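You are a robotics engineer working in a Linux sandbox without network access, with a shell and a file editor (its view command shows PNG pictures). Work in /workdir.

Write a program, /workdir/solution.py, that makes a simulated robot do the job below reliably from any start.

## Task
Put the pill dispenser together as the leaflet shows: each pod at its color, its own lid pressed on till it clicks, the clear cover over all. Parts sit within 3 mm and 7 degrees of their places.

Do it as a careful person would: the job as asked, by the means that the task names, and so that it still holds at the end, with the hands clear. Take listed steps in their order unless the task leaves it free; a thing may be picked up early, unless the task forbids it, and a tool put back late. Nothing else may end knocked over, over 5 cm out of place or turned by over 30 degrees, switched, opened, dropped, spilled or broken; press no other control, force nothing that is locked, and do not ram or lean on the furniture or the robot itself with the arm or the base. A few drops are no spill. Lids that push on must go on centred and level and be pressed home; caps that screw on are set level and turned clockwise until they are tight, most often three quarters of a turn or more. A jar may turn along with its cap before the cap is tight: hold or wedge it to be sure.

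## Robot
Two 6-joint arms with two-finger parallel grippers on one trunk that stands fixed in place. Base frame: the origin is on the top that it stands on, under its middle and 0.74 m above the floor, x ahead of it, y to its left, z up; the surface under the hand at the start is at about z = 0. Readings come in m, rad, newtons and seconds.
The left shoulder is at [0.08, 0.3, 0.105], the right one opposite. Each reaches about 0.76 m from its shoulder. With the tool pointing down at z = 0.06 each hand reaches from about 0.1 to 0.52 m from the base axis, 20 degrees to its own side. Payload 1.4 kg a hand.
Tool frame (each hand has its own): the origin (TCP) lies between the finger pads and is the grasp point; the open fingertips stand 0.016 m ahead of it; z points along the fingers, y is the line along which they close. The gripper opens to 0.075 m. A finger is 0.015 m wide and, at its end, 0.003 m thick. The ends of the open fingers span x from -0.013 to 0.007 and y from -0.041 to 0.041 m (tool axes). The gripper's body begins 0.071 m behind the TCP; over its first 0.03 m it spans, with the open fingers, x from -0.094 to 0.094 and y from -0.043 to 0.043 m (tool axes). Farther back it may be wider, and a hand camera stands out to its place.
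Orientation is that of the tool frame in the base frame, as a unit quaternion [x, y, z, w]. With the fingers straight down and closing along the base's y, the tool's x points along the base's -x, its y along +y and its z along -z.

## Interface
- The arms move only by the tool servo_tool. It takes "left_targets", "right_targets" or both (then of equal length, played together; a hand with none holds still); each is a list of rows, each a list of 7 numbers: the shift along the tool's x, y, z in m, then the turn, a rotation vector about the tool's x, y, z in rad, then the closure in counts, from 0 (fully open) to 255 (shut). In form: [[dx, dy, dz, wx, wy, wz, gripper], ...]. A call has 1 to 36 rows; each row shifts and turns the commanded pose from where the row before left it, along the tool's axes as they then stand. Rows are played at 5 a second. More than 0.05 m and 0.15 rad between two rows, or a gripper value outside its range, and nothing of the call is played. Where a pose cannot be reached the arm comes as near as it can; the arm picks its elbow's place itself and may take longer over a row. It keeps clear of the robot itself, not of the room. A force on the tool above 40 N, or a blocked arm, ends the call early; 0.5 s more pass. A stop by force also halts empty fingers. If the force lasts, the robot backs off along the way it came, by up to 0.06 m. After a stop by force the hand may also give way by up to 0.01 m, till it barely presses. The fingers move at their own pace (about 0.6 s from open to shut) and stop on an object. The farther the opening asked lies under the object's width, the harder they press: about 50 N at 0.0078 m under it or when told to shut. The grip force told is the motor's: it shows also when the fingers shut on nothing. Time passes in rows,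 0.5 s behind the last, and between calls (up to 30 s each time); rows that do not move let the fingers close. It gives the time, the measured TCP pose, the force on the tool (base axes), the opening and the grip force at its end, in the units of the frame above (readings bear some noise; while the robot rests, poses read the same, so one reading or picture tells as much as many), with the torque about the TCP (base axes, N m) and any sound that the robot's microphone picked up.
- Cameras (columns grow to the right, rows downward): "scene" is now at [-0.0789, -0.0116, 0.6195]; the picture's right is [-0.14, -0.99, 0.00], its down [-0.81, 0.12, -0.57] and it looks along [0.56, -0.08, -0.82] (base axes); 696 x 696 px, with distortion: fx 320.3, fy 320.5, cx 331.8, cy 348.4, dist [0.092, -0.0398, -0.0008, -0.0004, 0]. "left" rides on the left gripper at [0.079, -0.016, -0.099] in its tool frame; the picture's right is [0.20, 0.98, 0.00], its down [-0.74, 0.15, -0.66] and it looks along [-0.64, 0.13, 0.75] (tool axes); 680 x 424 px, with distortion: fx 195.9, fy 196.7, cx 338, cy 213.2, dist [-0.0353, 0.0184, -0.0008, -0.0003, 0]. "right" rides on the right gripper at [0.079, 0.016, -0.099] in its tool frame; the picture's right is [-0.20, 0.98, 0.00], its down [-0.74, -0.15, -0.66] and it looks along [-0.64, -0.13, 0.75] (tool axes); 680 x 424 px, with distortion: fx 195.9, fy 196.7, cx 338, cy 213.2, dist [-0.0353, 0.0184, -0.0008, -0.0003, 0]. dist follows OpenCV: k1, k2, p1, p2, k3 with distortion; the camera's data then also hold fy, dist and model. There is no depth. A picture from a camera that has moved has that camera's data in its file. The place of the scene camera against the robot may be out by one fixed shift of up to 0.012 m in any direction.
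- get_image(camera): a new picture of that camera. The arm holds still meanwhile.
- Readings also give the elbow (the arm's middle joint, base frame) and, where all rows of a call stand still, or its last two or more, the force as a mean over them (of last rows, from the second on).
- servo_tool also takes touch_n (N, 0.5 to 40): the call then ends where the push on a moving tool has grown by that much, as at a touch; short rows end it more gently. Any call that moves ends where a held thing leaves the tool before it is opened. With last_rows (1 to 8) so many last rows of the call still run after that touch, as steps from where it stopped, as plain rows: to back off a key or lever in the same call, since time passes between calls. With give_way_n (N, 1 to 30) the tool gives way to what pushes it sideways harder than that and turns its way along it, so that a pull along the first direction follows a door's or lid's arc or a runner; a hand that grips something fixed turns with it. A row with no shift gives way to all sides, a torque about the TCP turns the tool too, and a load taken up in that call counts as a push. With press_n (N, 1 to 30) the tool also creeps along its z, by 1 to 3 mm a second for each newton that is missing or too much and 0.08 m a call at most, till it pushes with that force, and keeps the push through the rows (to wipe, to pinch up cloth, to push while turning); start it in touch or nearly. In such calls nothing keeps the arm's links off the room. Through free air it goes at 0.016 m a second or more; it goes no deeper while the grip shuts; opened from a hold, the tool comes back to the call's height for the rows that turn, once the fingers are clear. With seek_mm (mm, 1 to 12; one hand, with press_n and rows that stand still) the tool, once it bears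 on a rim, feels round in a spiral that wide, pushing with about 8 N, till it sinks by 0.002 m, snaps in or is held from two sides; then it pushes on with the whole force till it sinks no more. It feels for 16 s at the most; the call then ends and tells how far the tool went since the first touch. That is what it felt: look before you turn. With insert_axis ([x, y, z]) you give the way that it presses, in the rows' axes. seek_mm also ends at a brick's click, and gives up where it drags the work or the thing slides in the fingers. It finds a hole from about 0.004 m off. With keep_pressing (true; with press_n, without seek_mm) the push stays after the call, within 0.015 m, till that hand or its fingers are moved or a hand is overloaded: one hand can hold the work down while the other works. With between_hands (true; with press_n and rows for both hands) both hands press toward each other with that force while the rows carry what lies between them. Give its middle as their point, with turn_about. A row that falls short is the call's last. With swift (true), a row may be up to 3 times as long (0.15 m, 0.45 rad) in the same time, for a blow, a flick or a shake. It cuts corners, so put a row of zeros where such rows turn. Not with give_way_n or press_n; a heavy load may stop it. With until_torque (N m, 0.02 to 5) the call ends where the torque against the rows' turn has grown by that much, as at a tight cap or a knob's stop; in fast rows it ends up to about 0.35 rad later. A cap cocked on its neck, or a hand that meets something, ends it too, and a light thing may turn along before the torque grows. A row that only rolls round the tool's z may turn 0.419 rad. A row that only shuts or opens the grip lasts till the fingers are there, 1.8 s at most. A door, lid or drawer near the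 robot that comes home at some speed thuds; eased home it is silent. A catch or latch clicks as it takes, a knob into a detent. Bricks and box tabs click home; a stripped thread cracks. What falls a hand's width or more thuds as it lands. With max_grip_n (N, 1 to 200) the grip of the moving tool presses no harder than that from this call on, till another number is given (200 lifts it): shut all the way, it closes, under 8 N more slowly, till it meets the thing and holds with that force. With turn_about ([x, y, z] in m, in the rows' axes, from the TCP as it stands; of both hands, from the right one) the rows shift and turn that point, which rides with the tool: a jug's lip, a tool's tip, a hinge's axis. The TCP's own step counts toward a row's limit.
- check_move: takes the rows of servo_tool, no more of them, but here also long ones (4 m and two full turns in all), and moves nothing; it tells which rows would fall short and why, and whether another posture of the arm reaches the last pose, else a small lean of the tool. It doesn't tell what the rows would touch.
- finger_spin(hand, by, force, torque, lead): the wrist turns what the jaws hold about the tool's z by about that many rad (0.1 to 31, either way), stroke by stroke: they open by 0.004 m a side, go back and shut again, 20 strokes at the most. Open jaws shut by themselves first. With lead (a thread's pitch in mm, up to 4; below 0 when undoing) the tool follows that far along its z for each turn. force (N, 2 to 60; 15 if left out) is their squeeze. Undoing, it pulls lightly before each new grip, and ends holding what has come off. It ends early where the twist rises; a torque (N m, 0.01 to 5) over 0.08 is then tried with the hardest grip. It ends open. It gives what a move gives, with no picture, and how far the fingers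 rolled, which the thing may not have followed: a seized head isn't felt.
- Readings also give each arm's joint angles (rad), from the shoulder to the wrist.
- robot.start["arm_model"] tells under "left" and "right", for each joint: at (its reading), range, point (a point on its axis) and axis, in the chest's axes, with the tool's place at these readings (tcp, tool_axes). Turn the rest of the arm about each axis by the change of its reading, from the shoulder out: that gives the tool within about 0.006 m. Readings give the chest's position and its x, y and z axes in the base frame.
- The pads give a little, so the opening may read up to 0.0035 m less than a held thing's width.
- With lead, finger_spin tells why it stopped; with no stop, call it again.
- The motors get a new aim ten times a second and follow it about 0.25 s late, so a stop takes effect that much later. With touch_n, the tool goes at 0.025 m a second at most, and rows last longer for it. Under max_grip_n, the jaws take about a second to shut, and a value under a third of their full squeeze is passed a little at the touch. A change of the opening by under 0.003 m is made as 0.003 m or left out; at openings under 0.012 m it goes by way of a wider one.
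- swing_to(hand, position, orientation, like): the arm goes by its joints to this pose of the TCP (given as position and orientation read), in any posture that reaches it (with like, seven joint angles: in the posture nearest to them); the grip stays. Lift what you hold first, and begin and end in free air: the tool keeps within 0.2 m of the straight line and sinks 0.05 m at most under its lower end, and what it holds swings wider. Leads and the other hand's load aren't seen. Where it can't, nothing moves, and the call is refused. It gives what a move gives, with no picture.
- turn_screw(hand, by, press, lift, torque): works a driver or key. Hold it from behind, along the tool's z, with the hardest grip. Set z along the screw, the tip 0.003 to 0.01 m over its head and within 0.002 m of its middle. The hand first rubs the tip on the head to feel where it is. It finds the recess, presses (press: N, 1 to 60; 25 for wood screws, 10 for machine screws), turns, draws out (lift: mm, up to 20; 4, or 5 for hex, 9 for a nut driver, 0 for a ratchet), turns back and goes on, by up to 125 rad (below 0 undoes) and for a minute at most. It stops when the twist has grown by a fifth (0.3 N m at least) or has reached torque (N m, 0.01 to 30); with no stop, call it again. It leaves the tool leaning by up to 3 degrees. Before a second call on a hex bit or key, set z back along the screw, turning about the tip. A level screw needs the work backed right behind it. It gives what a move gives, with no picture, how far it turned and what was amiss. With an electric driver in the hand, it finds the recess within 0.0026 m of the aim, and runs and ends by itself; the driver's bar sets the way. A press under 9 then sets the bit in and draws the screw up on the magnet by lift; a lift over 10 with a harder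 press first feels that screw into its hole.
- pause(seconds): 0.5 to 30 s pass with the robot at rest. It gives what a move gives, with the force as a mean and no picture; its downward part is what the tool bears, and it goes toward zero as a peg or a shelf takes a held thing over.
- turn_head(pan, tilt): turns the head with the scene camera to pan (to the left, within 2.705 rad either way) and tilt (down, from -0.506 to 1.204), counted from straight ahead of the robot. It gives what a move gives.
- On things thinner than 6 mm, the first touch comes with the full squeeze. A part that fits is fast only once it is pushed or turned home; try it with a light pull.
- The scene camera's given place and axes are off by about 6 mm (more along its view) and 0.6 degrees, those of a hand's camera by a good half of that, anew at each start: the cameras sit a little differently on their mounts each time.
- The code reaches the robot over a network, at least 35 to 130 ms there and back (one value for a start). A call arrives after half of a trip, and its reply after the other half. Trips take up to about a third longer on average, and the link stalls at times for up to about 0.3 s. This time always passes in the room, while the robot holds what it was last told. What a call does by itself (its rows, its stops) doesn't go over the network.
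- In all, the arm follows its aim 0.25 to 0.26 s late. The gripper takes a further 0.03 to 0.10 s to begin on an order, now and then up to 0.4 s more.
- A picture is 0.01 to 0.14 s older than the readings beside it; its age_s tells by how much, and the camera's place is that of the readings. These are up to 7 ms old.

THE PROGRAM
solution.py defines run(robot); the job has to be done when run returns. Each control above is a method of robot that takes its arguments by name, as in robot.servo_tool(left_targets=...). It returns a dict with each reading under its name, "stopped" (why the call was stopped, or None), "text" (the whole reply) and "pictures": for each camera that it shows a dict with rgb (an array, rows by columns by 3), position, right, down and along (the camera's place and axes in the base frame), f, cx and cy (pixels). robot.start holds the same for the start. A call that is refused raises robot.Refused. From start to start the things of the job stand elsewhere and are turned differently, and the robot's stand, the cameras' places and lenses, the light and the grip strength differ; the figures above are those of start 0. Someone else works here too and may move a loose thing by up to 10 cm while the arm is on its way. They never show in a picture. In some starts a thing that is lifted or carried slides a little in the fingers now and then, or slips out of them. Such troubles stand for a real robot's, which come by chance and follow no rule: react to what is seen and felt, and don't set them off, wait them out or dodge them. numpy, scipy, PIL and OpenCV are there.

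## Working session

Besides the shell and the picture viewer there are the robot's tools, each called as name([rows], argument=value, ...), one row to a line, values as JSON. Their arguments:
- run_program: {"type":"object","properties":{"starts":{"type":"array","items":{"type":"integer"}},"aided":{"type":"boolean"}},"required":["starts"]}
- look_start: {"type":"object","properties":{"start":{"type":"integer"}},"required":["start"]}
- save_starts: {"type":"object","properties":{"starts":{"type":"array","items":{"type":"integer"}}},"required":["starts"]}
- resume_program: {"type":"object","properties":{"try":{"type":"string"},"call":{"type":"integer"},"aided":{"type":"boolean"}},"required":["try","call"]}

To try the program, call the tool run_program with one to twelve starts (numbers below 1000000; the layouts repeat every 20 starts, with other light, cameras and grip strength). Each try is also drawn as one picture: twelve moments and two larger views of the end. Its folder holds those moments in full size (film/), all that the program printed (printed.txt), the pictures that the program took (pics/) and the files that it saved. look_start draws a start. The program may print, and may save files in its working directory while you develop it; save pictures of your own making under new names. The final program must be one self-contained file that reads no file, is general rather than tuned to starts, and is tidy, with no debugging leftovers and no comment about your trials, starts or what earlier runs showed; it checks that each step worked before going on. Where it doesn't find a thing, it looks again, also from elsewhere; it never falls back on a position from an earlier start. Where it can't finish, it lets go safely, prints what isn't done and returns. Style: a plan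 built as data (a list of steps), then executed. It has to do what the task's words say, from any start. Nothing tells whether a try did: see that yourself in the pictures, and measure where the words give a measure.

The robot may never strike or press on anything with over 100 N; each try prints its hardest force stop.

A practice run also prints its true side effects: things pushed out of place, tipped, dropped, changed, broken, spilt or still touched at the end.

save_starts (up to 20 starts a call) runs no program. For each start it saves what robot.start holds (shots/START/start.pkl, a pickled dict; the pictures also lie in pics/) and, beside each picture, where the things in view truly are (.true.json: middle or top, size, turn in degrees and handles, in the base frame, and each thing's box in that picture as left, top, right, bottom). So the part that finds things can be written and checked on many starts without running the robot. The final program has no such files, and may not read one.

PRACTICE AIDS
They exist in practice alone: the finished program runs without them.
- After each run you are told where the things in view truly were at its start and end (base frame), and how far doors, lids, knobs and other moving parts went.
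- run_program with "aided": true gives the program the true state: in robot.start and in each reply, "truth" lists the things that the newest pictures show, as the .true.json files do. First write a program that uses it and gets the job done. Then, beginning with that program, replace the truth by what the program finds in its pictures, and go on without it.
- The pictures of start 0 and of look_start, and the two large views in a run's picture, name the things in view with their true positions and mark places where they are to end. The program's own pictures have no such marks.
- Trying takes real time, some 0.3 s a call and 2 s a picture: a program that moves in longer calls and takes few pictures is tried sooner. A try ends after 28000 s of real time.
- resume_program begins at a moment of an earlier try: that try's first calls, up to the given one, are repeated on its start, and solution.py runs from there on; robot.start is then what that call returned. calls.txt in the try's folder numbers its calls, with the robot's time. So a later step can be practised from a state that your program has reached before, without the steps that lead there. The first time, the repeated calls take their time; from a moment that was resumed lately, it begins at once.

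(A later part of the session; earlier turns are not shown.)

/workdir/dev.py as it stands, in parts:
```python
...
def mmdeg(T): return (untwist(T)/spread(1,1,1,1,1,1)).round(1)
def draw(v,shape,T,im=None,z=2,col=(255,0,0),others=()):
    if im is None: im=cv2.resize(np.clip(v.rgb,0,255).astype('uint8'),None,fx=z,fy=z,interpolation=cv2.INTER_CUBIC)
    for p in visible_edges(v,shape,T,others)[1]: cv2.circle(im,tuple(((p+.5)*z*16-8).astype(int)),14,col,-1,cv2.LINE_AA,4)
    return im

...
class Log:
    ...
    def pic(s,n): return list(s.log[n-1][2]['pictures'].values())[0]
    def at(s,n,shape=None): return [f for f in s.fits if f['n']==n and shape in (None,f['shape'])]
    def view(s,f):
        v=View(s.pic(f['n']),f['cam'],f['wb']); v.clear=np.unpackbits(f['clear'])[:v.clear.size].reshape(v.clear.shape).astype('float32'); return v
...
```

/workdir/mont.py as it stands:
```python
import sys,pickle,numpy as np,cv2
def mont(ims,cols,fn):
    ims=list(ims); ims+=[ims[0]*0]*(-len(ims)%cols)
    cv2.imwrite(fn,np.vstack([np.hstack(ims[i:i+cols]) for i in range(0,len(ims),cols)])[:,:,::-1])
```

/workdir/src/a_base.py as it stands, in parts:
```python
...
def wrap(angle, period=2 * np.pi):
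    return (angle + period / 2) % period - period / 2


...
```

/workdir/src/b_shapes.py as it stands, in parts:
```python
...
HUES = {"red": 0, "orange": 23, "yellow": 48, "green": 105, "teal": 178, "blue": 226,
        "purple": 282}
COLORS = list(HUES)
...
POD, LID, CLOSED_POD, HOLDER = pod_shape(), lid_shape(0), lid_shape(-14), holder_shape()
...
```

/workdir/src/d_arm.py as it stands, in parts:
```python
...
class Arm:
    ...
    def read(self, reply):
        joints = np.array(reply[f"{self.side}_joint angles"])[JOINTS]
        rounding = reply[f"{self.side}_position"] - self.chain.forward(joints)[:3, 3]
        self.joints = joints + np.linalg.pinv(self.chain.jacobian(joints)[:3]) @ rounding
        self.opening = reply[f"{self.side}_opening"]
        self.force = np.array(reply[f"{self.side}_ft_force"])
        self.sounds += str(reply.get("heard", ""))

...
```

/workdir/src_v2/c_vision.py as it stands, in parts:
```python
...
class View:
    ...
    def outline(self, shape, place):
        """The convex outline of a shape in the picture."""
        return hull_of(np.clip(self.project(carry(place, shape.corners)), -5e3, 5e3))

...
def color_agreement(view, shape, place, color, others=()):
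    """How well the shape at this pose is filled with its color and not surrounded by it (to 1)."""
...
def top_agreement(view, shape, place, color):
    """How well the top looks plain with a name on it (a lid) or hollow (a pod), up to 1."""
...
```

run_program(starts=[4,6,7,8,9,10,11,14], aided=true)

```text
start 4: the program ran to its end; ended at 661 s after 510 calls; force stops 0; side effects: none; picture: runs/015_start4/film.png
truly, at the start (base frame, m): red pill pod middle [0.331, 0.157, 0.011], turned 101.0 degrees; orange pill pod middle [0.242, 0.047, 0.011], turned -77.0 degrees; yellow pill pod middle [0.418, 0.196, 0.011], turned 35.0 degrees; green pill pod middle [0.244, 0.229, 0.011], turned -2.0 degrees; teal pill pod middle [0.428, 0.063, 0.011], turned 132.0 degrees; blue pill pod middle [0.156, 0.08, 0.008], turned -148.0 degrees; purple pill pod middle [0.327, 0.073, 0.011], turned -83.0 degrees; dispenser cover middle [0.429, -0.103, 0.017], turned -85.0 degrees; red pod lid middle [0.278, -0.368, 0.003], turned -88.0 degrees; orange pod lid middle [0.451, -0.286, 0.003], turned -80.0 degrees; yellow pod lid middle [0.362, -0.295, 0.003], turned -91.0 degrees; green pod lid middle [0.426, -0.38, 0.003], turned -177.0 degrees; teal pod lid middle [0.191, -0.221, 0.0], turned -11.0 degrees; blue pod lid middle [0.37, -0.38, 0.003], turned 30.0 degrees; purple pod lid middle [0.343, -0.468, 0.002], turned 120.0 degrees; pill pod board middle [0.344, -0.111, -0.006], turned -85.0 degrees
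truly, at the end (base frame, m): red pill pod middle [0.3, -0.011, 0.023], turned 95.0 degrees; orange pill pod middle [0.303, -0.045, 0.023], turned -85.0 degrees; yellow pill pod middle [0.306, -0.08, 0.023], turned -85.0 degrees; green pill pod middle [0.31, -0.114, 0.023], turned -85.0 degrees; teal pill pod middle [0.313, -0.149, 0.023], turned 95.0 degrees; blue pill pod middle [0.316, -0.183, 0.023], turned 95.0 degrees; purple pill pod middle [0.32, -0.218, 0.023], turned -85.0 degrees; dispenser cover middle [0.311, -0.116, 0.029], turned 95.0 degrees; red pod lid middle [0.3, -0.011, 0.037], turned -85.0 degrees; orange pod lid middle [0.303, -0.045, 0.037], turned -84.0 degrees; yellow pod lid middle [0.306, -0.08, 0.037], turned -84.0 degrees; green pod lid middle [0.31, -0.114, 0.037], turned -85.0 degrees; teal pod lid middle [0.313, -0.149, 0.037], turned -85.0 degrees; blue pod lid middle [0.316, -0.183, 0.037], turned -84.0 degrees; purple pod lid middle [0.32, -0.218, 0.037], turned -85.0 degrees; coral towel middle [0.353, -0.647, 0.013], its own corners [[0.302, -0.539, -0.003], [0.274, -0.65, -0.002], [0.265, -0.77, -0.001], [0.335, -0.555, 0.034]], 29% lying open
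cover: the holder did not show where it was
The pill dispenser is assembled.

start 6: the program ran to its end; ended at 713 s after 530 calls; force stops 0; side effects: none; picture: runs/015_start6/film.png
truly, at the start (base frame, m): red pill pod middle [0.283, 0.227, 0.016], turned -80.0 degrees; orange pill pod middle [0.207, 0.159, 0.016], turned -140.0 degrees; yellow pill pod middle [0.366, 0.298, 0.016], turned 166.0 degrees; green pill pod middle [0.251, 0.308, 0.016], turned -83.0 degrees; teal pill pod middle [0.406, 0.201, 0.016], turned -75.0 degrees; blue pill pod middle [0.108, 0.17, 0.01], turned 127.0 degrees; purple pill pod middle [0.317, 0.187, 0.016], turned -79.0 degrees; dispenser cover middle [0.431, 0.018, 0.022], turned -81.0 degrees; red pod lid middle [0.299, -0.257, 0.007], turned -84.0 degrees; orange pod lid middle [0.466, -0.164, 0.007], turned -76.0 degrees; yellow pod lid middle [0.377, -0.178, 0.007], turned -87.0 degrees; green pod lid middle [0.454, -0.235, 0.007], turned -177.0 degrees; teal pod lid middle [0.204, -0.169, 0.005], turned -119.0 degrees; blue pod lid middle [0.388, -0.242, 0.007], turned -78.0 degrees; purple pod lid middle [0.346, -0.349, 0.007], turned -156.0 degrees; coral towel middle [0.392, -0.531, 0.018], its own corners [[0.334, -0.426, 0.002], [0.313, -0.538, 0.002], [0.313, -0.659, 0.003], [0.368, -0.439, 0.038]], 29% lying open
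truly, at the end (base frame, m): red pill pod middle [0.296, 0.101, 0.028], turned -81.0 degrees; orange pill pod middle [0.301, 0.068, 0.028], turned -80.0 degrees; yellow pill pod middle [0.307, 0.033, 0.028], turned 100.0 degrees; green pill pod middle [0.312, -0.001, 0.028], turned -80.0 degrees; teal pill pod middle [0.318, -0.035, 0.028], turned -80.0 degrees; blue pill pod middle [0.324, -0.07, 0.028], turned 100.0 degrees; purple pill pod middle [0.33, -0.103, 0.028], turned -80.0 degrees; dispenser cover middle [0.312, -0.003, 0.034], turned -81.0 degrees; red pod lid middle [0.296, 0.101, 0.042], turned -81.0 degrees; orange pod lid middle [0.301, 0.068, 0.042], turned -80.0 degrees; yellow pod lid middle [0.307, 0.033, 0.042], turned -80.0 degrees; green pod lid middle [0.312, -0.001, 0.042], turned -80.0 degrees; teal pod lid middle [0.318, -0.035, 0.042], turned -80.0 degrees; blue pod lid middle [0.324, -0.07, 0.042], turned -80.0 degrees; purple pod lid middle [0.33, -0.103, 0.042], turned -80.0 degrees; coral towel middle [0.392, -0.531, 0.018], its own corners [[0.334, -0.426, 0.002], [0.313, -0.538, 0.002], [0.313, -0.659, 0.003], [0.368, -0.439, 0.038]], 29% lying open
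green lid: it has shifted in the fingers
purple lid: it has shifted in the fingers
The pill dispenser is assembled.

start 7: the program ran to its end; ended at 696 s after 554 calls; force stops 0; side effects: none; picture: runs/015_start7/film.png
truly, at the start (base frame, m): red pill pod middle [0.3, 0.299, 0.013], turned 94.0 degrees; orange pill pod middle [0.119, 0.185, 0.007], turned -14.0 degrees; yellow pill pod middle [0.385, 0.318, 0.013], turned -144.0 degrees; green pill pod middle [0.229, 0.324, 0.013], turned -59.0 degrees; teal pill pod middle [0.39, 0.233, 0.013], turned -77.0 degrees; blue pill pod middle [0.17, 0.282, 0.013], turned 3.0 degrees; purple pill pod middle [0.301, 0.222, 0.013], turned -81.0 degrees; dispenser cover middle [0.387, 0.063, 0.019], turned 96.0 degrees; red pod lid middle [0.245, -0.227, 0.005], turned -146.0 degrees; orange pod lid middle [0.411, -0.144, 0.005], turned -109.0 degrees; yellow pod lid middle [0.328, -0.155, 0.005], turned 176.0 degrees; green pod lid middle [0.452, -0.239, 0.005], turned 80.0 degrees; teal pod lid middle [0.098, -0.153, -0.001], turned 179.0 degrees; blue pod lid middle [0.387, -0.223, 0.005], turned -163.0 degrees; purple pod lid middle [0.315, -0.279, 0.005], turned -88.0 degrees; coral towel middle [0.344, -0.498, 0.015], its own corners [[0.29, -0.39, -0.001], [0.265, -0.502, 0.0], [0.259, -0.622, 0.001], [0.324, -0.405, 0.036]], 29% lying open
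truly, at the end (base frame, m): red pill pod middle [0.275, 0.139, 0.025], turned 97.0 degrees; orange pill pod middle [0.28, 0.104, 0.025], turned -83.0 degrees; yellow pill pod middle [0.283, 0.07, 0.025], turned 97.0 degrees; green pill pod middle [0.287, 0.035, 0.025], turned -83.0 degrees; teal pill pod middle [0.292, 0.0, 0.025], turned -83.0 degrees; blue pill pod middle [0.295, -0.034, 0.025], turned 97.0 degrees; purple pill pod middle [0.3, -0.069, 0.025], turned -82.0 degrees; dispenser cover middle [0.287, 0.033, 0.031], turned 97.0 degrees; red pod lid middle [0.275, 0.139, 0.039], turned -83.0 degrees; orange pod lid middle [0.28, 0.104, 0.039], turned -83.0 degrees; yellow pod lid middle [0.283, 0.07, 0.039], turned -84.0 degrees; green pod lid middle [0.287, 0.035, 0.039], turned -83.0 degrees; teal pod lid middle [0.292, 0.0, 0.039], turned -83.0 degrees; blue pod lid middle [0.295, -0.034, 0.039], turned -83.0 degrees; purple pod lid middle [0.3, -0.069, 0.039], turned -82.0 degrees; coral towel middle [0.344, -0.498, 0.015], its own corners [[0.29, -0.39, -0.001], [0.265, -0.502, 0.0], [0.259, -0.622, 0.001], [0.324, -0.405, 0.036]], 29% lying open
The pill dispenser is assembled.

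start 8: the program ran to its end; ended at 602 s after 454 calls; force stops 0; side effects: none; picture: runs/015_start8/film.png
truly, at the start (base frame, m): red pill pod middle [0.309, 0.571, 0.015], turned 88.0 degrees; orange pill pod middle [0.169, 0.405, 0.015], turned 157.0 degrees; yellow pill pod middle [0.403, 0.548, 0.015], turned 173.0 degrees; green pill pod middle [0.238, 0.592, 0.015], turned 68.0 degrees; teal pill pod middle [0.389, 0.483, 0.015], turned -146.0 degrees; blue pill pod middle [0.004, 0.481, 0.009], turned -164.0 degrees; purple pill pod middle [0.307, 0.481, 0.015], turned -148.0 degrees; dispenser cover middle [0.429, 0.262, 0.021], turned 84.0 degrees; red pod lid middle [0.243, 0.02, 0.006], turned -89.0 degrees; orange pod lid middle [0.397, 0.074, 0.006], turned -47.0 degrees; yellow pod lid middle [0.309, 0.099, 0.006], turned -120.0 degrees; green pod lid middle [0.419, -0.008, 0.006], turned 173.0 degrees; teal pod lid middle [0.193, 0.075, 0.006], turned 2.0 degrees; blue pod lid middle [0.321, 0.012, 0.006], turned -71.0 degrees; purple pod lid middle [0.292, -0.042, 0.006], turned -91.0 degrees; coral towel middle [0.309, -0.262, 0.016], its own corners [[0.262, -0.151, 0.0], [0.23, -0.261, 0.001], [0.218, -0.382, 0.002], [0.295, -0.169, 0.037]], 29% lying open
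truly, at the end (base frame, m): red pill pod middle [0.275, 0.377, 0.027], turned 94.0 degrees; orange pill pod middle [0.278, 0.342, 0.027], turned 95.0 degrees; yellow pill pod middle [0.28, 0.308, 0.027], turned 93.0 degrees; green pill pod middle [0.282, 0.273, 0.027], turned -87.0 degrees; teal pill pod middle [0.284, 0.238, 0.027], turned -87.0 degrees; blue pill pod middle [0.286, 0.204, 0.027], turned -87.0 degrees; purple pill pod middle [0.288, 0.169, 0.027], turned 94.0 degrees; dispenser cover middle [0.282, 0.271, 0.033], turned 93.0 degrees; red pod lid middle [0.275, 0.377, 0.04], turned -87.0 degrees; orange pod lid middle [0.278, 0.342, 0.04], turned -86.0 degrees; yellow pod lid middle [0.28, 0.308, 0.04], turned -87.0 degrees; green pod lid middle [0.282, 0.273, 0.04], turned -87.0 degrees; teal pod lid middle [0.284, 0.238, 0.04], turned -87.0 degrees; blue pod lid middle [0.286, 0.204, 0.04], turned -87.0 degrees; purple pod lid middle [0.288, 0.169, 0.04], turned -86.0 degrees; pill pod holder middle [0.277, 0.272, 0.011], turned -86.0 degrees
The pill dispenser is assembled.

start 9: the program ran to its end; ended at 686 s after 507 calls; force stops 0; side effects: none; picture: runs/015_start9/film.png
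truly, at the start (base frame, m): red pill pod middle [0.348, 0.327, 0.01], turned 120.0 degrees; orange pill pod middle [0.23, 0.191, 0.01], turned -90.0 degrees; yellow pill pod middle [0.404, 0.27, 0.01], turned -82.0 degrees; green pill pod middle [0.253, 0.34, 0.01], turned 162.0 degrees; teal pill pod middle [0.41, 0.205, 0.01], turned -79.0 degrees; blue pill pod middle [0.158, 0.287, 0.01], turned 153.0 degrees; purple pill pod middle [0.351, 0.221, 0.01], turned -88.0 degrees; dispenser cover middle [0.419, 0.021, 0.016], turned -85.0 degrees; red pod lid middle [0.25, -0.244, 0.002], turned -148.0 degrees; orange pod lid middle [0.417, -0.146, 0.002], turned -130.0 degrees; yellow pod lid middle [0.349, -0.171, 0.002], turned -91.0 degrees; green pod lid middle [0.414, -0.23, 0.002], turned 159.0 degrees; teal pod lid middle [0.068, -0.097, -0.004], turned 82.0 degrees; blue pod lid middle [0.355, -0.235, 0.002], turned -82.0 degrees; purple pod lid middle [0.299, -0.326, 0.002], turned 105.0 degrees; coral towel middle [0.335, -0.523, 0.012], its own corners [[0.286, -0.413, -0.004], [0.256, -0.524, -0.003], [0.246, -0.644, -0.002], [0.319, -0.43, 0.033]], 29% lying open
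truly, at the end (base frame, m): red pill pod middle [0.292, 0.115, 0.022], turned 95.0 degrees; orange pill pod middle [0.294, 0.081, 0.022], turned -85.0 degrees; yellow pill pod middle [0.297, 0.046, 0.022], turned -85.0 degrees; green pill pod middle [0.3, 0.011, 0.022], turned 95.0 degrees; teal pill pod middle [0.303, -0.023, 0.022], turned -85.0 degrees; blue pill pod middle [0.306, -0.058, 0.022], turned 95.0 degrees; purple pill pod middle [0.309, -0.092, 0.022], turned -85.0 degrees; dispenser cover middle [0.3, 0.01, 0.028], turned -85.0 degrees; red pod lid middle [0.292, 0.115, 0.036], turned -85.0 degrees; orange pod lid middle [0.294, 0.081, 0.036], turned -85.0 degrees; yellow pod lid middle [0.297, 0.046, 0.036], turned -86.0 degrees; green pod lid middle [0.3, 0.011, 0.036], turned -85.0 degrees; teal pod lid middle [0.303, -0.023, 0.036], turned -85.0 degrees; blue pod lid middle [0.306, -0.058, 0.036], turned -85.0 degrees; purple pod lid middle [0.309, -0.092, 0.036], turned -85.0 degrees; coral towel middle [0.335, -0.523, 0.012], its own corners [[0.286, -0.413, -0.004], [0.256, -0.524, -0.003], [0.246, -0.644, -0.002], [0.319, -0.43, 0.033]], 29% lying open
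purple lid: it is no longer where it was
The pill dispenser is assembled.

start 10: the program ran to its end; ended at 703 s after 585 calls; force stops 0; side effects: none; picture: runs/015_start10/film.png
truly, at the start (base frame, m): red pill pod middle [0.29, 0.341, 0.019], turned -172.0 degrees; orange pill pod middle [0.122, 0.23, 0.017], turned 50.0 degrees; yellow pill pod middle [0.368, 0.312, 0.019], turned -79.0 degrees; green pill pod middle [0.237, 0.352, 0.019], turned 34.0 degrees; teal pill pod middle [0.377, 0.248, 0.019], turned -76.0 degrees; blue pill pod middle [0.149, 0.305, 0.019], turned -85.0 degrees; purple pill pod middle [0.313, 0.241, 0.019], turned 7.0 degrees; dispenser cover middle [0.398, 0.064, 0.025], turned -82.0 degrees; red pod lid middle [0.259, -0.208, 0.011], turned -85.0 degrees; orange pod lid middle [0.451, -0.101, 0.011], turned -23.0 degrees; yellow pod lid middle [0.383, -0.135, 0.011], turned -147.0 degrees; green pod lid middle [0.411, -0.202, 0.011], turned -82.0 degrees; teal pod lid middle [0.203, -0.131, 0.011], turned -12.0 degrees; blue pod lid middle [0.348, -0.196, 0.011], turned -79.0 degrees; purple pod lid middle [0.303, -0.257, 0.011], turned -138.0 degrees; coral towel middle [0.346, -0.484, 0.021], its own corners [[0.29, -0.378, 0.005], [0.267, -0.49, 0.006], [0.263, -0.61, 0.007], [0.324, -0.392, 0.042]], 29% lying open
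truly, at the end (base frame, m): red pill pod middle [0.265, 0.151, 0.031], turned 98.0 degrees; orange pill pod middle [0.269, 0.117, 0.031], turned -82.0 degrees; yellow pill pod middle [0.274, 0.082, 0.031], turned -82.0 degrees; green pill pod middle [0.279, 0.047, 0.031], turned -82.0 degrees; teal pill pod middle [0.284, 0.013, 0.031], turned -82.0 degrees; blue pill pod middle [0.289, -0.022, 0.031], turned -82.0 degrees; purple pill pod middle [0.293, -0.056, 0.031], turned -82.0 degrees; dispenser cover middle [0.28, 0.046, 0.037], turned -82.0 degrees; red pod lid middle [0.265, 0.151, 0.045], turned -82.0 degrees; orange pod lid middle [0.269, 0.117, 0.045], turned -82.0 degrees; yellow pod lid middle [0.274, 0.082, 0.045], turned -82.0 degrees; green pod lid middle [0.279, 0.047, 0.045], turned -82.0 degrees; teal pod lid middle [0.284, 0.013, 0.045], turned -82.0 degrees; blue pod lid middle [0.289, -0.022, 0.045], turned -82.0 degrees; purple pod lid middle [0.293, -0.056, 0.045], turned -82.0 degrees; coral towel middle [0.346, -0.484, 0.021], its own corners [[0.29, -0.378, 0.005], [0.267, -0.49, 0.006], [0.263, -0.61, 0.007], [0.324, -0.392, 0.042]], 29% lying open
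green pod: it is no longer where it was
purple lid: it has shifted in the fingers
The pill dispenser is assembled.

start 11: the program ran to its end; ended at 742 s after 581 calls; force stops 0; side effects: none; picture: runs/015_start11/film.png
truly, at the start (base frame, m): red pill pod middle [0.347, 0.201, 0.019], turned -92.0 degrees; orange pill pod middle [0.199, 0.164, 0.019], turned 90.0 degrees; yellow pill pod middle [0.437, 0.192, 0.019], turned -93.0 degrees; green pill pod middle [0.309, 0.271, 0.019], turned -98.0 degrees; teal pill pod middle [0.407, 0.136, 0.019], turned 57.0 degrees; blue pill pod middle [0.161, 0.246, 0.013], turned -81.0 degrees; purple pill pod middle [0.34, 0.137, 0.019], turned -94.0 degrees; dispenser cover middle [0.416, -0.05, 0.025], turned 93.0 degrees; red pod lid middle [0.206, -0.287, 0.01], turned -99.0 degrees; orange pod lid middle [0.392, -0.241, 0.01], turned -91.0 degrees; yellow pod lid middle [0.302, -0.231, 0.01], turned -102.0 degrees; green pod lid middle [0.353, -0.347, 0.01], turned 147.0 degrees; teal pod lid middle [0.139, -0.223, 0.008], turned -174.0 degrees; blue pod lid middle [0.296, -0.296, 0.01], turned -93.0 degrees; purple pod lid middle [0.244, -0.356, 0.01], turned -101.0 degrees; pill pod board middle [0.321, -0.047, 0.002], turned -96.0 degrees
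truly, at the end (base frame, m): red pill pod middle [0.297, 0.059, 0.031], turned -96.0 degrees; orange pill pod middle [0.293, 0.024, 0.031], turned 84.0 degrees; yellow pill pod middle [0.29, -0.01, 0.031], turned -96.0 degrees; green pill pod middle [0.286, -0.045, 0.031], turned -96.0 degrees; teal pill pod middle [0.283, -0.079, 0.031], turned 84.0 degrees; blue pill pod middle [0.278, -0.114, 0.031], turned -96.0 degrees; purple pill pod middle [0.274, -0.148, 0.031], turned -96.0 degrees; dispenser cover middle [0.287, -0.044, 0.037], turned 84.0 degrees; red pod lid middle [0.297, 0.059, 0.044], turned -96.0 degrees; orange pod lid middle [0.293, 0.024, 0.044], turned -96.0 degrees; yellow pod lid middle [0.29, -0.01, 0.044], turned -96.0 degrees; green pod lid middle [0.286, -0.045, 0.044], turned -96.0 degrees; teal pod lid middle [0.283, -0.079, 0.044], turned -96.0 degrees; blue pod lid middle [0.278, -0.114, 0.044], turned -96.0 degrees; purple pod lid middle [0.274, -0.148, 0.044], turned -96.0 degrees; coral towel middle [0.224, -0.575, 0.02], its own corners [[0.196, -0.459, 0.004], [0.146, -0.562, 0.005], [0.114, -0.678, 0.006], [0.225, -0.481, 0.041]], 29% lying open
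purple pod: the holder did not show where it was
purple lid: it is no longer where it was
The pill dispenser is assembled.

start 14: the program ran to its end; ended at 614 s after 472 calls; force stops 0; side effects: none; picture: runs/015_start14/film.png
truly, at the start (base frame, m): red pill pod middle [0.398, 0.195, 0.011], turned 36.0 degrees; orange pill pod middle [0.238, 0.118, 0.011], turned 147.0 degrees; yellow pill pod middle [0.456, 0.135, 0.011], turned -97.0 degrees; green pill pod middle [0.325, 0.229, 0.011], turned 59.0 degrees; teal pill pod middle [0.412, 0.068, 0.011], turned 163.0 degrees; blue pill pod middle [0.206, 0.197, 0.009], turned -134.0 degrees; purple pill pod middle [0.356, 0.085, 0.011], turned -98.0 degrees; dispenser cover middle [0.409, -0.111, 0.017], turned -100.0 degrees; red pod lid middle [0.192, -0.314, 0.002], turned -112.0 degrees; orange pod lid middle [0.383, -0.294, 0.002], turned -95.0 degrees; yellow pod lid middle [0.315, -0.278, 0.002], turned 48.0 degrees; green pod lid middle [0.332, -0.366, 0.002], turned -175.0 degrees; teal pod lid middle [0.171, -0.236, 0.002], turned -127.0 degrees; blue pod lid middle [0.256, -0.35, 0.002], turned -76.0 degrees; purple pod lid middle [0.228, -0.4, 0.002], turned -105.0 degrees; pill dispenser leaflet middle [0.591, -0.15, 0.124], turned -98.0 degrees
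truly, at the end (base frame, m): red pill pod middle [0.308, 0.011, 0.023], turned -99.0 degrees; orange pill pod middle [0.302, -0.022, 0.023], turned 80.0 degrees; yellow pill pod middle [0.296, -0.056, 0.023], turned -100.0 degrees; green pill pod middle [0.291, -0.091, 0.023], turned 80.0 degrees; teal pill pod middle [0.285, -0.125, 0.023], turned 80.0 degrees; blue pill pod middle [0.279, -0.16, 0.023], turned -100.0 degrees; purple pill pod middle [0.273, -0.194, 0.023], turned -99.0 degrees; dispenser cover middle [0.291, -0.093, 0.029], turned -100.0 degrees; red pod lid middle [0.308, 0.011, 0.037], turned -99.0 degrees; orange pod lid middle [0.302, -0.022, 0.037], turned -99.0 degrees; yellow pod lid middle [0.296, -0.056, 0.037], turned -100.0 degrees; green pod lid middle [0.291, -0.091, 0.037], turned -100.0 degrees; teal pod lid middle [0.285, -0.125, 0.037], turned -100.0 degrees; blue pod lid middle [0.279, -0.16, 0.037], turned -99.0 degrees; purple pod lid middle [0.273, -0.194, 0.037], turned -99.0 degrees; coral towel middle [0.194, -0.617, 0.013], its own corners [[0.173, -0.499, -0.003], [0.117, -0.599, -0.003], [0.077, -0.713, -0.002], [0.201, -0.523, 0.033]], 29% lying open
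The pill dispenser is assembled.
```

```bash
cd /workdir; python3 st.py '015*'; grep -h "seated? cover" runs/015*/notes.txt | cut -c1-100; grep DRIFT runs/015*/notes.txt | cut -c1-100;  grep real runs/015*/notes.txt; grep missing runs/015*/notes.txt | grep -v '\[\]'
```

```text
pod left 50 looks 4.3 landings [(1, 40), (2, 6), (3, 3), (4, 1)]
pod right 6 looks 3.7 landings [(1, 5), (2, 1)]
lid left 13 looks 2.9 landings [(1, 13)]
lid right 43 looks 3.6 landings [(1, 39), (2, 3), (3, 1)]
cover left 5 looks 5.4 landings [(1, 4), (4, 1)]
cover right 4 looks 2.2 landings [(0, 1), (1, 3)]
015_start10 #127 TROUBLE green pod it is no longer where it was
015_start10 #499 TROUBLE purple lid it has shifted in the fingers
015_start11 #244 TROUBLE purple pod the holder did not show where it was
015_start11 #481 TROUBLE purple lid it is no longer where it was
015_start4 #462 TROUBLE cover the holder did not show where it was
015_start6 #280 TROUBLE green lid it has shifted in the fingers
015_start6 #413 TROUBLE purple lid it has shifted in the fingers
015_start9 #414 TROUBLE purple lid it is no longer where it was
#584 seated? cover 1 <-0.1 -0.2 0.0 0.0 0.0 0.0> T[280, 46, 37] -82.0 0
#580 seated? cover 1 <-0.4 0.2 0.0 0.0 0.0 0.0> T[287, -44, 37] 84.0 0
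#471 seated? cover 1 <2.8 -0.4 0.0 0.0 0.0 0.0> T[291, -93, 29] -100.0 0
#509 seated? cover 1 <1.8 -0.9 0.0 0.0 0.0 0.0> T[310, -116, 29] 95.0 0
#529 seated? cover 1 <-0.8 1.3 0.0 0.0 0.0 0.0> T[312, -3, 34] -81.0 0
#553 seated? cover 1 <0.3 0.0 0.0 0.0 0.0 0.0> T[287, 33, 31] 97.0 0
#453 seated? cover 1 <0.4 1.8 0.0 0.0 0.0 0.0> T[282, 271, 33] 93.0 0
#506 seated? cover 1 <0.8 -0.5 0.0 0.0 0.0 0.0> T[300, 10, 28] -85.0 0
runs/015_start10/notes.txt:#171 DRIFT [0.4 -0.2] 0.52
runs/015_start10/notes.txt:#499 DRIFT [0.2 -3.0] 0.826
runs/015_start4/notes.txt:#110 DRIFT [0.4 0.4] 0.53
runs/015_start4/notes.txt:#112 DRIFT [0.6 0.4] 0.521
runs/015_start4/notes.txt:#116 DRIFT [0.4 0.4] 0.544
runs/015_start6/notes.txt:#85 DRIFT [0.4 0.4] 0.552
runs/015_start6/notes.txt:#87 DRIFT [0.4 0.4] 0.562
runs/015_start6/notes.txt:#280 DRIFT [0.0 -2.8] 0.92
runs/015_start6/notes.txt:#413 DRIFT [0.0 -2.6] 0.819
runs/015_start7/notes.txt:#276 DRIFT [0.0 -0.2] 0.584
runs/015_start7/notes.txt:#282 DRIFT [0.0 -0.2] 0.542
runs/015_start10/notes.txt:#585 real 1.08e+03 cpu 42 pics 150
runs/015_start11/notes.txt:#581 real 1.19e+03 cpu 43.3 pics 170
runs/015_start14/notes.txt:#472 real 942 cpu 37.1 pics 137
runs/015_start4/notes.txt:#510 real 1.03e+03 cpu 39.2 pics 147
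runs/015_start6/notes.txt:#530 real 1.16e+03 cpu 39.5 pics 160
runs/015_start7/notes.txt:#554 real 1.08e+03 cpu 37.4 pics 160
runs/015_start8/notes.txt:#454 real 917 cpu 38.4 pics 138
runs/015_start9/notes.txt:#507 real 1.04e+03 cpu 40 pics 144
runs/015_start8/notes.txt:#27 missing ['orange pod', 'green pod']
```

View /workdir/runs/015_start10/film.png

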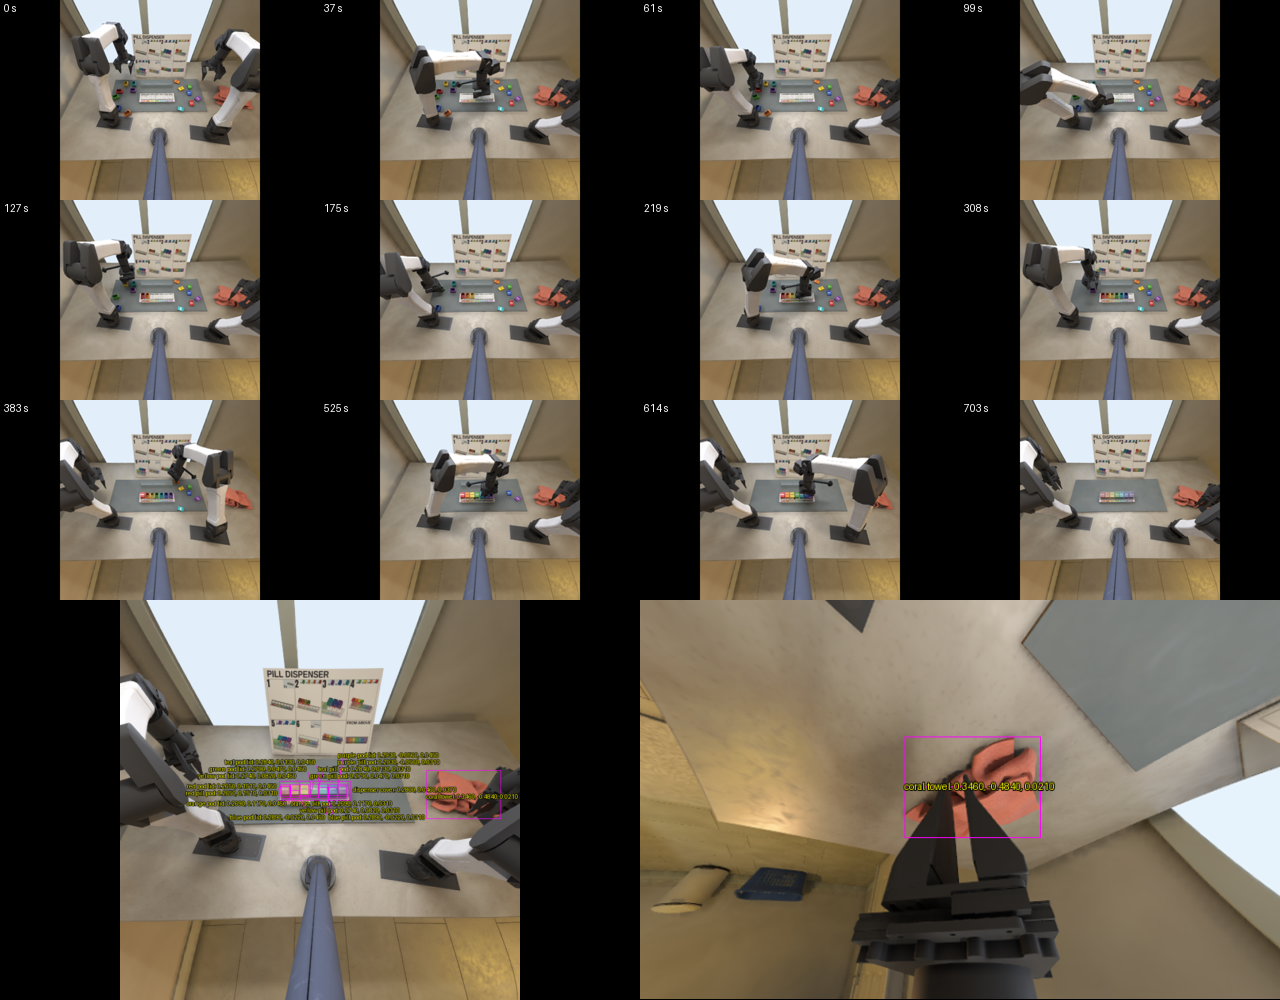

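```bash
cd /workdir && sh() { awk -v a=$2 -v b=$3 '{n=substr($1,2)+0; if(n>=a&&n<=b)print}' runs/$1/notes.txt | sed -E 's/(\.[0-9])( |>|\])/\2/g' | cut -c1-130; echo; }; sh 015_start10 120 140; sh 015_start11 232 250; sh 015_start4 450 466; sh 015_start11 476 490; sh 015_start9 409 422
```

```text
#123 holder left 0.83 283 <-1 1 0 0 0 0>
#123 seated? yellow pod 0.989 <0 0 -1 1 0 0> T[274, 82, 31] -82 0
#125 plan green pod left 0 0.042 0.061 0.0446 direct
#127 sight green pod 0 None 
#127 TROUBLE green pod it is no longer where it was
#135 hunt green pod [233 353 3] 0.761 <311 343 1 2 -13 34> T[312, 334, 19] 33 0
#137 plan green pod left 0 0.03 0.049 0.063 <226 251 3 -0 -0 -55>
#139 sight green pod 0.908 <307 343 1 2 -1 33> ASKEW

#232 plan purple pod left 0.32 0.042 0.061 0.32 direct
#234 sight purple pod 0.814 <362 130 5 0 0 84> 
#236 sight purple pod 0.721 <362 129 6 0 0 84> 
#237 at grasp <0 -0 -0 0 0 -0> [1 0 1]
#238 gripped 41 <-0 -0 0 -0 0 -0>
#239 held 0.553 <-1 -0 0 -0 0 0> T[339, 137, 19] -94 0
#242 holder left 0.556 74 <27 -9 0 -0 -2 -0>
#244 holder from head 0 <297 -46 9 -0 -0 -96>
#244 TROUBLE purple pod the holder did not show where it was
#250 set down -8 16.8

#451 sight cover 0.732 <441 -97 -2 0 0 -83> 
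#452 at grasp <0 0 -0 -0 -0 -0> [0 0 0]
#453 gripped 55 <0 0 -0 0 -0 -0>
#456 holder right 0.749 188 <-0 -0 -0 -1 -0 -0>
#456 miss <2 -3 44 0 0 0> T[308, -117, 70] -85 0
#458 holder right 0.617 92 <-0 -0 -0 -0 -0 0>
#458 miss <1 -0 13 1 0 0> T[311, -116, 40] -85 1
#460 holder right 0.49 101 <-0 -5 -33 9 0 -0>
#462 holder from head 0.593 <314 -112 -3 -0 0 -84>
#462 TROUBLE cover the holder did not show where it was
#466 set down 0 10.3

#477 plan purple lid right 0 0.042 0.061 0 direct
#479 sight purple lid 0.53 <255 -363 9 0 0 78> 
#481 sight purple lid 0.375 <255 -363 10 0 0 77> 
#481 TROUBLE purple lid it is no longer where it was
#489 hunt purple lid [255 -363 9] 0.725 <253 -364 10 -16 15 74> T[244, -356, 10] -101 0

#410 plan purple lid right 0 0.042 0.061 0 direct
#412 sight purple lid 0.553 <304 -323 -5 0 0 106> 
#414 sight purple lid 0.422 <304 -322 -5 0 0 107> 
#414 TROUBLE purple lid it is no longer where it was
#422 hunt purple lid [304 -323 -5] 0.649 <305 -323 -6 -17 16 104> T[299, -326, 2] 105 0
```

```bash
cd /workdir && cat > n3.py <<'E'
exec(open('/workdir/dev.py').read())
ims=[]
for run,n in (('015_start10',127),('015_start11',242),('015_start4',460),('015_start11',481)):
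    L=Log(run); F=L.at(n)
    if F:
        f=F[-1] if F[-1]['shape']=='HOLDER' else max(F,key=lambda f:f['share']); v=L.view(f); S=globals()[f['shape']]
        ims.append(draw(v,S,f['pose'],z=1,col=(0,255,0),others=[(globals()[a],b) for a,b in f['others']]))
        print(run,n,[(x['shape'],round(x['share'],2),mmdeg(inv(F[0]['expected'])@x['pose'])) for x in F])
        if S is LID: print(color_agreement(v,S,f['pose'],'purple'),top_agreement(v,S,f['pose'],'purple'))
    else: ims.append(L.pic(n)['rgb'])
cv2.imwrite('/workdir/v/a.png',np.vstack([np.hstack(ims[:2]),np.hstack(ims[2:])])[...,::-1])
E
python3 n3.py
```

```text
015_start11 242 [('HOLDER', np.float64(0.26), array([ 7.5,  0. , -3.2, -0.5,  0.7, -1.2])), ('HOLDER', np.float64(0.55), array([27.5, -9.4, -0.2, -0. , -2.7, -0.3])), ('HOLDER', np.float64(0.56), array([27.4, -9.3, -0.1,  0.1, -2.8, -0.3])), ('HOLDER', np.float64(0.56), array([27.4, -9.3,  0. ,  0.1, -2.6, -0.3])), ('HOLDER', np.float64(0.56), array([27.3, -9.2,  0.4, -0.1, -2.4, -0.4]))]
015_start4 460 [('HOLDER', np.float64(0.59), array([-0. , -0. , -0.1, -0.3, -0.1,  0.1])), ('HOLDER', np.float64(0.46), array([ -0.5,  -4.6, -26.7,  10.6,   0.9,  -0.2])), ('HOLDER', np.float64(0.47), array([ -0.5,  -4.6, -26.7,  10.7,   0.8,  -0.2])), ('HOLDER', np.float64(0.48), array([ -0.5,  -4.7, -27.3,  10.6,   0.7,  -0.1])), ('HOLDER', np.float64(0.49), array([ -0.5,  -5.6, -33. ,   9.1,   0.5,  -0.1]))]
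015_start11 481 [('LID', np.float64(0.67), array([-4.2,  0.5,  0.9, -0. , -0.1,  2.3])), ('LID', np.float64(0.13), array([  4.5,  -3.5,  -1.6,  -0. ,  -0. , -30.6])), ('LID', np.float64(0.67), array([-3.2,  0.2, -0.2, -0.1, -2.4,  2.7]))]
0.5661670235546039 1.0
```

View /workdir/v/a.png

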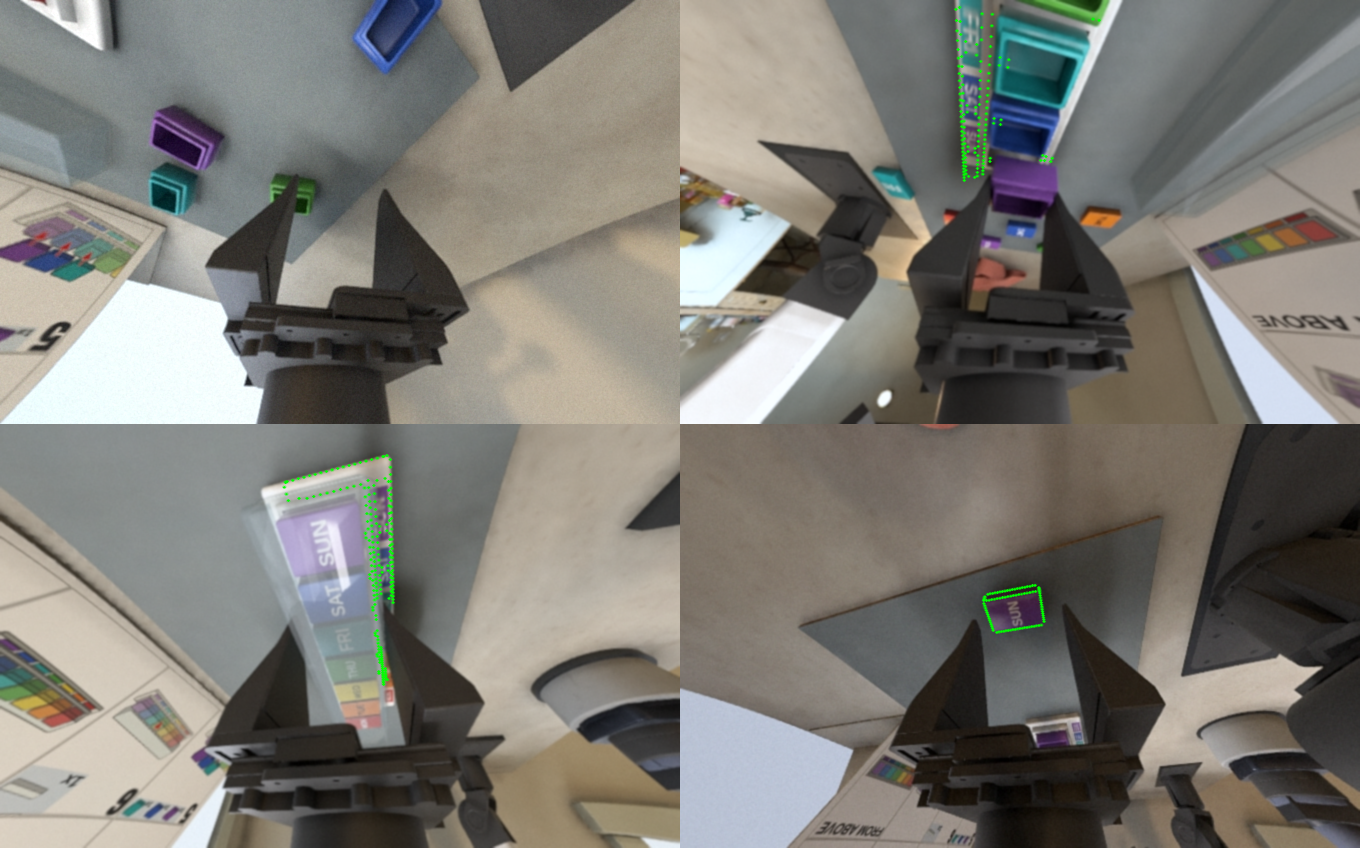

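```bash
cd /workdir && cat > n4.py <<'E'
exec(open('/workdir/dev.py').read())
import collections
D=collections.defaultdict(list)
for run in sorted(glob.glob('runs/015*')+glob.glob('runs/010*')):
    L=Log(run[5:]); seen=set()
    for f in L.fits:
        if f['shape'] in('POD','LID') and f['share']>0.6 and (f['n'],f['color']) not in seen and abs(f['sigma'][0]-0.01)<1e-6:
            seen.add((f['n'],f['color'])); v=L.view(f); S=globals()[f['shape']]
            m=np.zeros(v.gray.shape,'uint8'); cv2.fillConvexPoly(m,v.outline(S,f['pose']).round().astype('int32'),1); m=(cv2.erode(m,np.ones((3,3)))*v.clear)>0
            if m.sum()<20: continue
            D[f['color'],f['shape'],'scene' if v.gray.shape[0]>500 else 'hand'].append((np.median(wrap(v.hue[m]-HUES[f['color']],360)),np.median(v.saturation[m]),color_agreement(v,S,f['pose'],f['color']),f['share']))
for k in sorted(D,key=lambda k:(k[2],COLORS.index(k[0]),k[1])):
    a=np.array(D[k]); print(*k,len(a),'hue',np.percentile(a[:,0],(0,50,100)).round(),'sat',np.percentile(a[:,1],(0,50)),'agree',np.percentile(a[:,2],(0,10,50)),'share',np.percentile(a[:,3],(10,50)))
E
python3 n4.py
```

```text
red LID hand 38 hue [1. 2. 4.] sat [0.5  0.59] agree [0.66 0.68 0.81] share [0.93 0.98]
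red POD hand 30 hue [-0.  2.  2.] sat [0.63 0.65] agree [0.84 0.88 0.9 ] share [0.92 0.99]
orange LID hand 43 hue [-1.  1. 19.] sat [0.38 0.71] agree [0.66 0.89 0.91] share [0.8  0.92]
orange POD hand 33 hue [-1.  1.  2.] sat [0.71 0.74] agree [0.83 0.85 0.9 ] share [0.75 0.96]
yellow LID hand 40 hue [-4. -1.  4.] sat [0.6  0.67] agree [0.77 0.85 0.91] share [0.79 0.89]
yellow POD hand 28 hue [-3. -0.  2.] sat [0.68 0.72] agree [0.84 0.87 0.89] share [0.9  0.95]
green LID hand 43 hue [-5.  0.  3.] sat [0.41 0.5 ] agree [0.74 0.79 0.8 ] share [0.77 0.84]
green POD hand 29 hue [-3.  2.  6.] sat [0.5  0.53] agree [0.79 0.85 0.87] share [0.89 0.96]
teal LID hand 52 hue [-1.  3.  6.] sat [0.4  0.57] agree [0.66 0.73 0.75] share [0.73 0.79]
teal POD hand 31 hue [-5.  2.  7.] sat [0.5  0.63] agree [0.68 0.87 0.9 ] share [0.91 0.97]
blue LID hand 40 hue [-4. -3. -1.] sat [0.46 0.51] agree [0.77 0.79 0.81] share [0.77 0.8 ]
blue POD hand 34 hue [-3. -2.  0.] sat [0.51 0.6 ] agree [0.79 0.82 0.89] share [0.84 0.93]
purple LID hand 51 hue [-5.  1. 16.] sat [0.34 0.4 ] agree [0.56 0.66 0.73] share [0.72 0.77]
purple POD hand 33 hue [-12.  -5.   1.] sat [0.42 0.46] agree [0.86 0.87 0.89] share [0.86 0.93]
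red POD scene 15 hue [0. 1. 3.] sat [0.54 0.59] agree [0.71 0.73 0.79] share [0.74 0.81]
orange LID scene 1 hue [3. 3. 3.] sat [0.68 0.68] agree [0.87 0.87 0.87] share [0.99 0.99]
orange POD scene 13 hue [-2. -0.  1.] sat [0.57 0.63] agree [0.79 0.79 0.85] share [0.86 0.9 ]
yellow POD scene 15 hue [-3.  1.  7.] sat [0.53 0.64] agree [0.65 0.7  0.76] share [0.63 0.69]
green POD scene 15 hue [-3.  2.  7.] sat [0.42 0.49] agree [0.67 0.72 0.77] share [0.67 0.83]
teal LID scene 1 hue [4. 4. 4.] sat [0.54 0.54] agree [0.8 0.8 0.8] share [0.93 0.93]
teal POD scene 15 hue [1. 5. 8.] sat [0.36 0.46] agree [0.72 0.74 0.76] share [0.61 0.7 ]
blue POD scene 25 hue [-2. -2.  0.] sat [0.45 0.56] agree [0.74 0.78 0.83] share [0.74 0.78]
purple LID scene 1 hue [-7. -7. -7.] sat [0.42 0.42] agree [0.87 0.87 0.87] share [0.91 0.91]
purple POD scene 14 hue [-9. -6.  0.] sat [0.38 0.41] agree [0.72 0.78 0.81] share [0.72 0.8 ]
```

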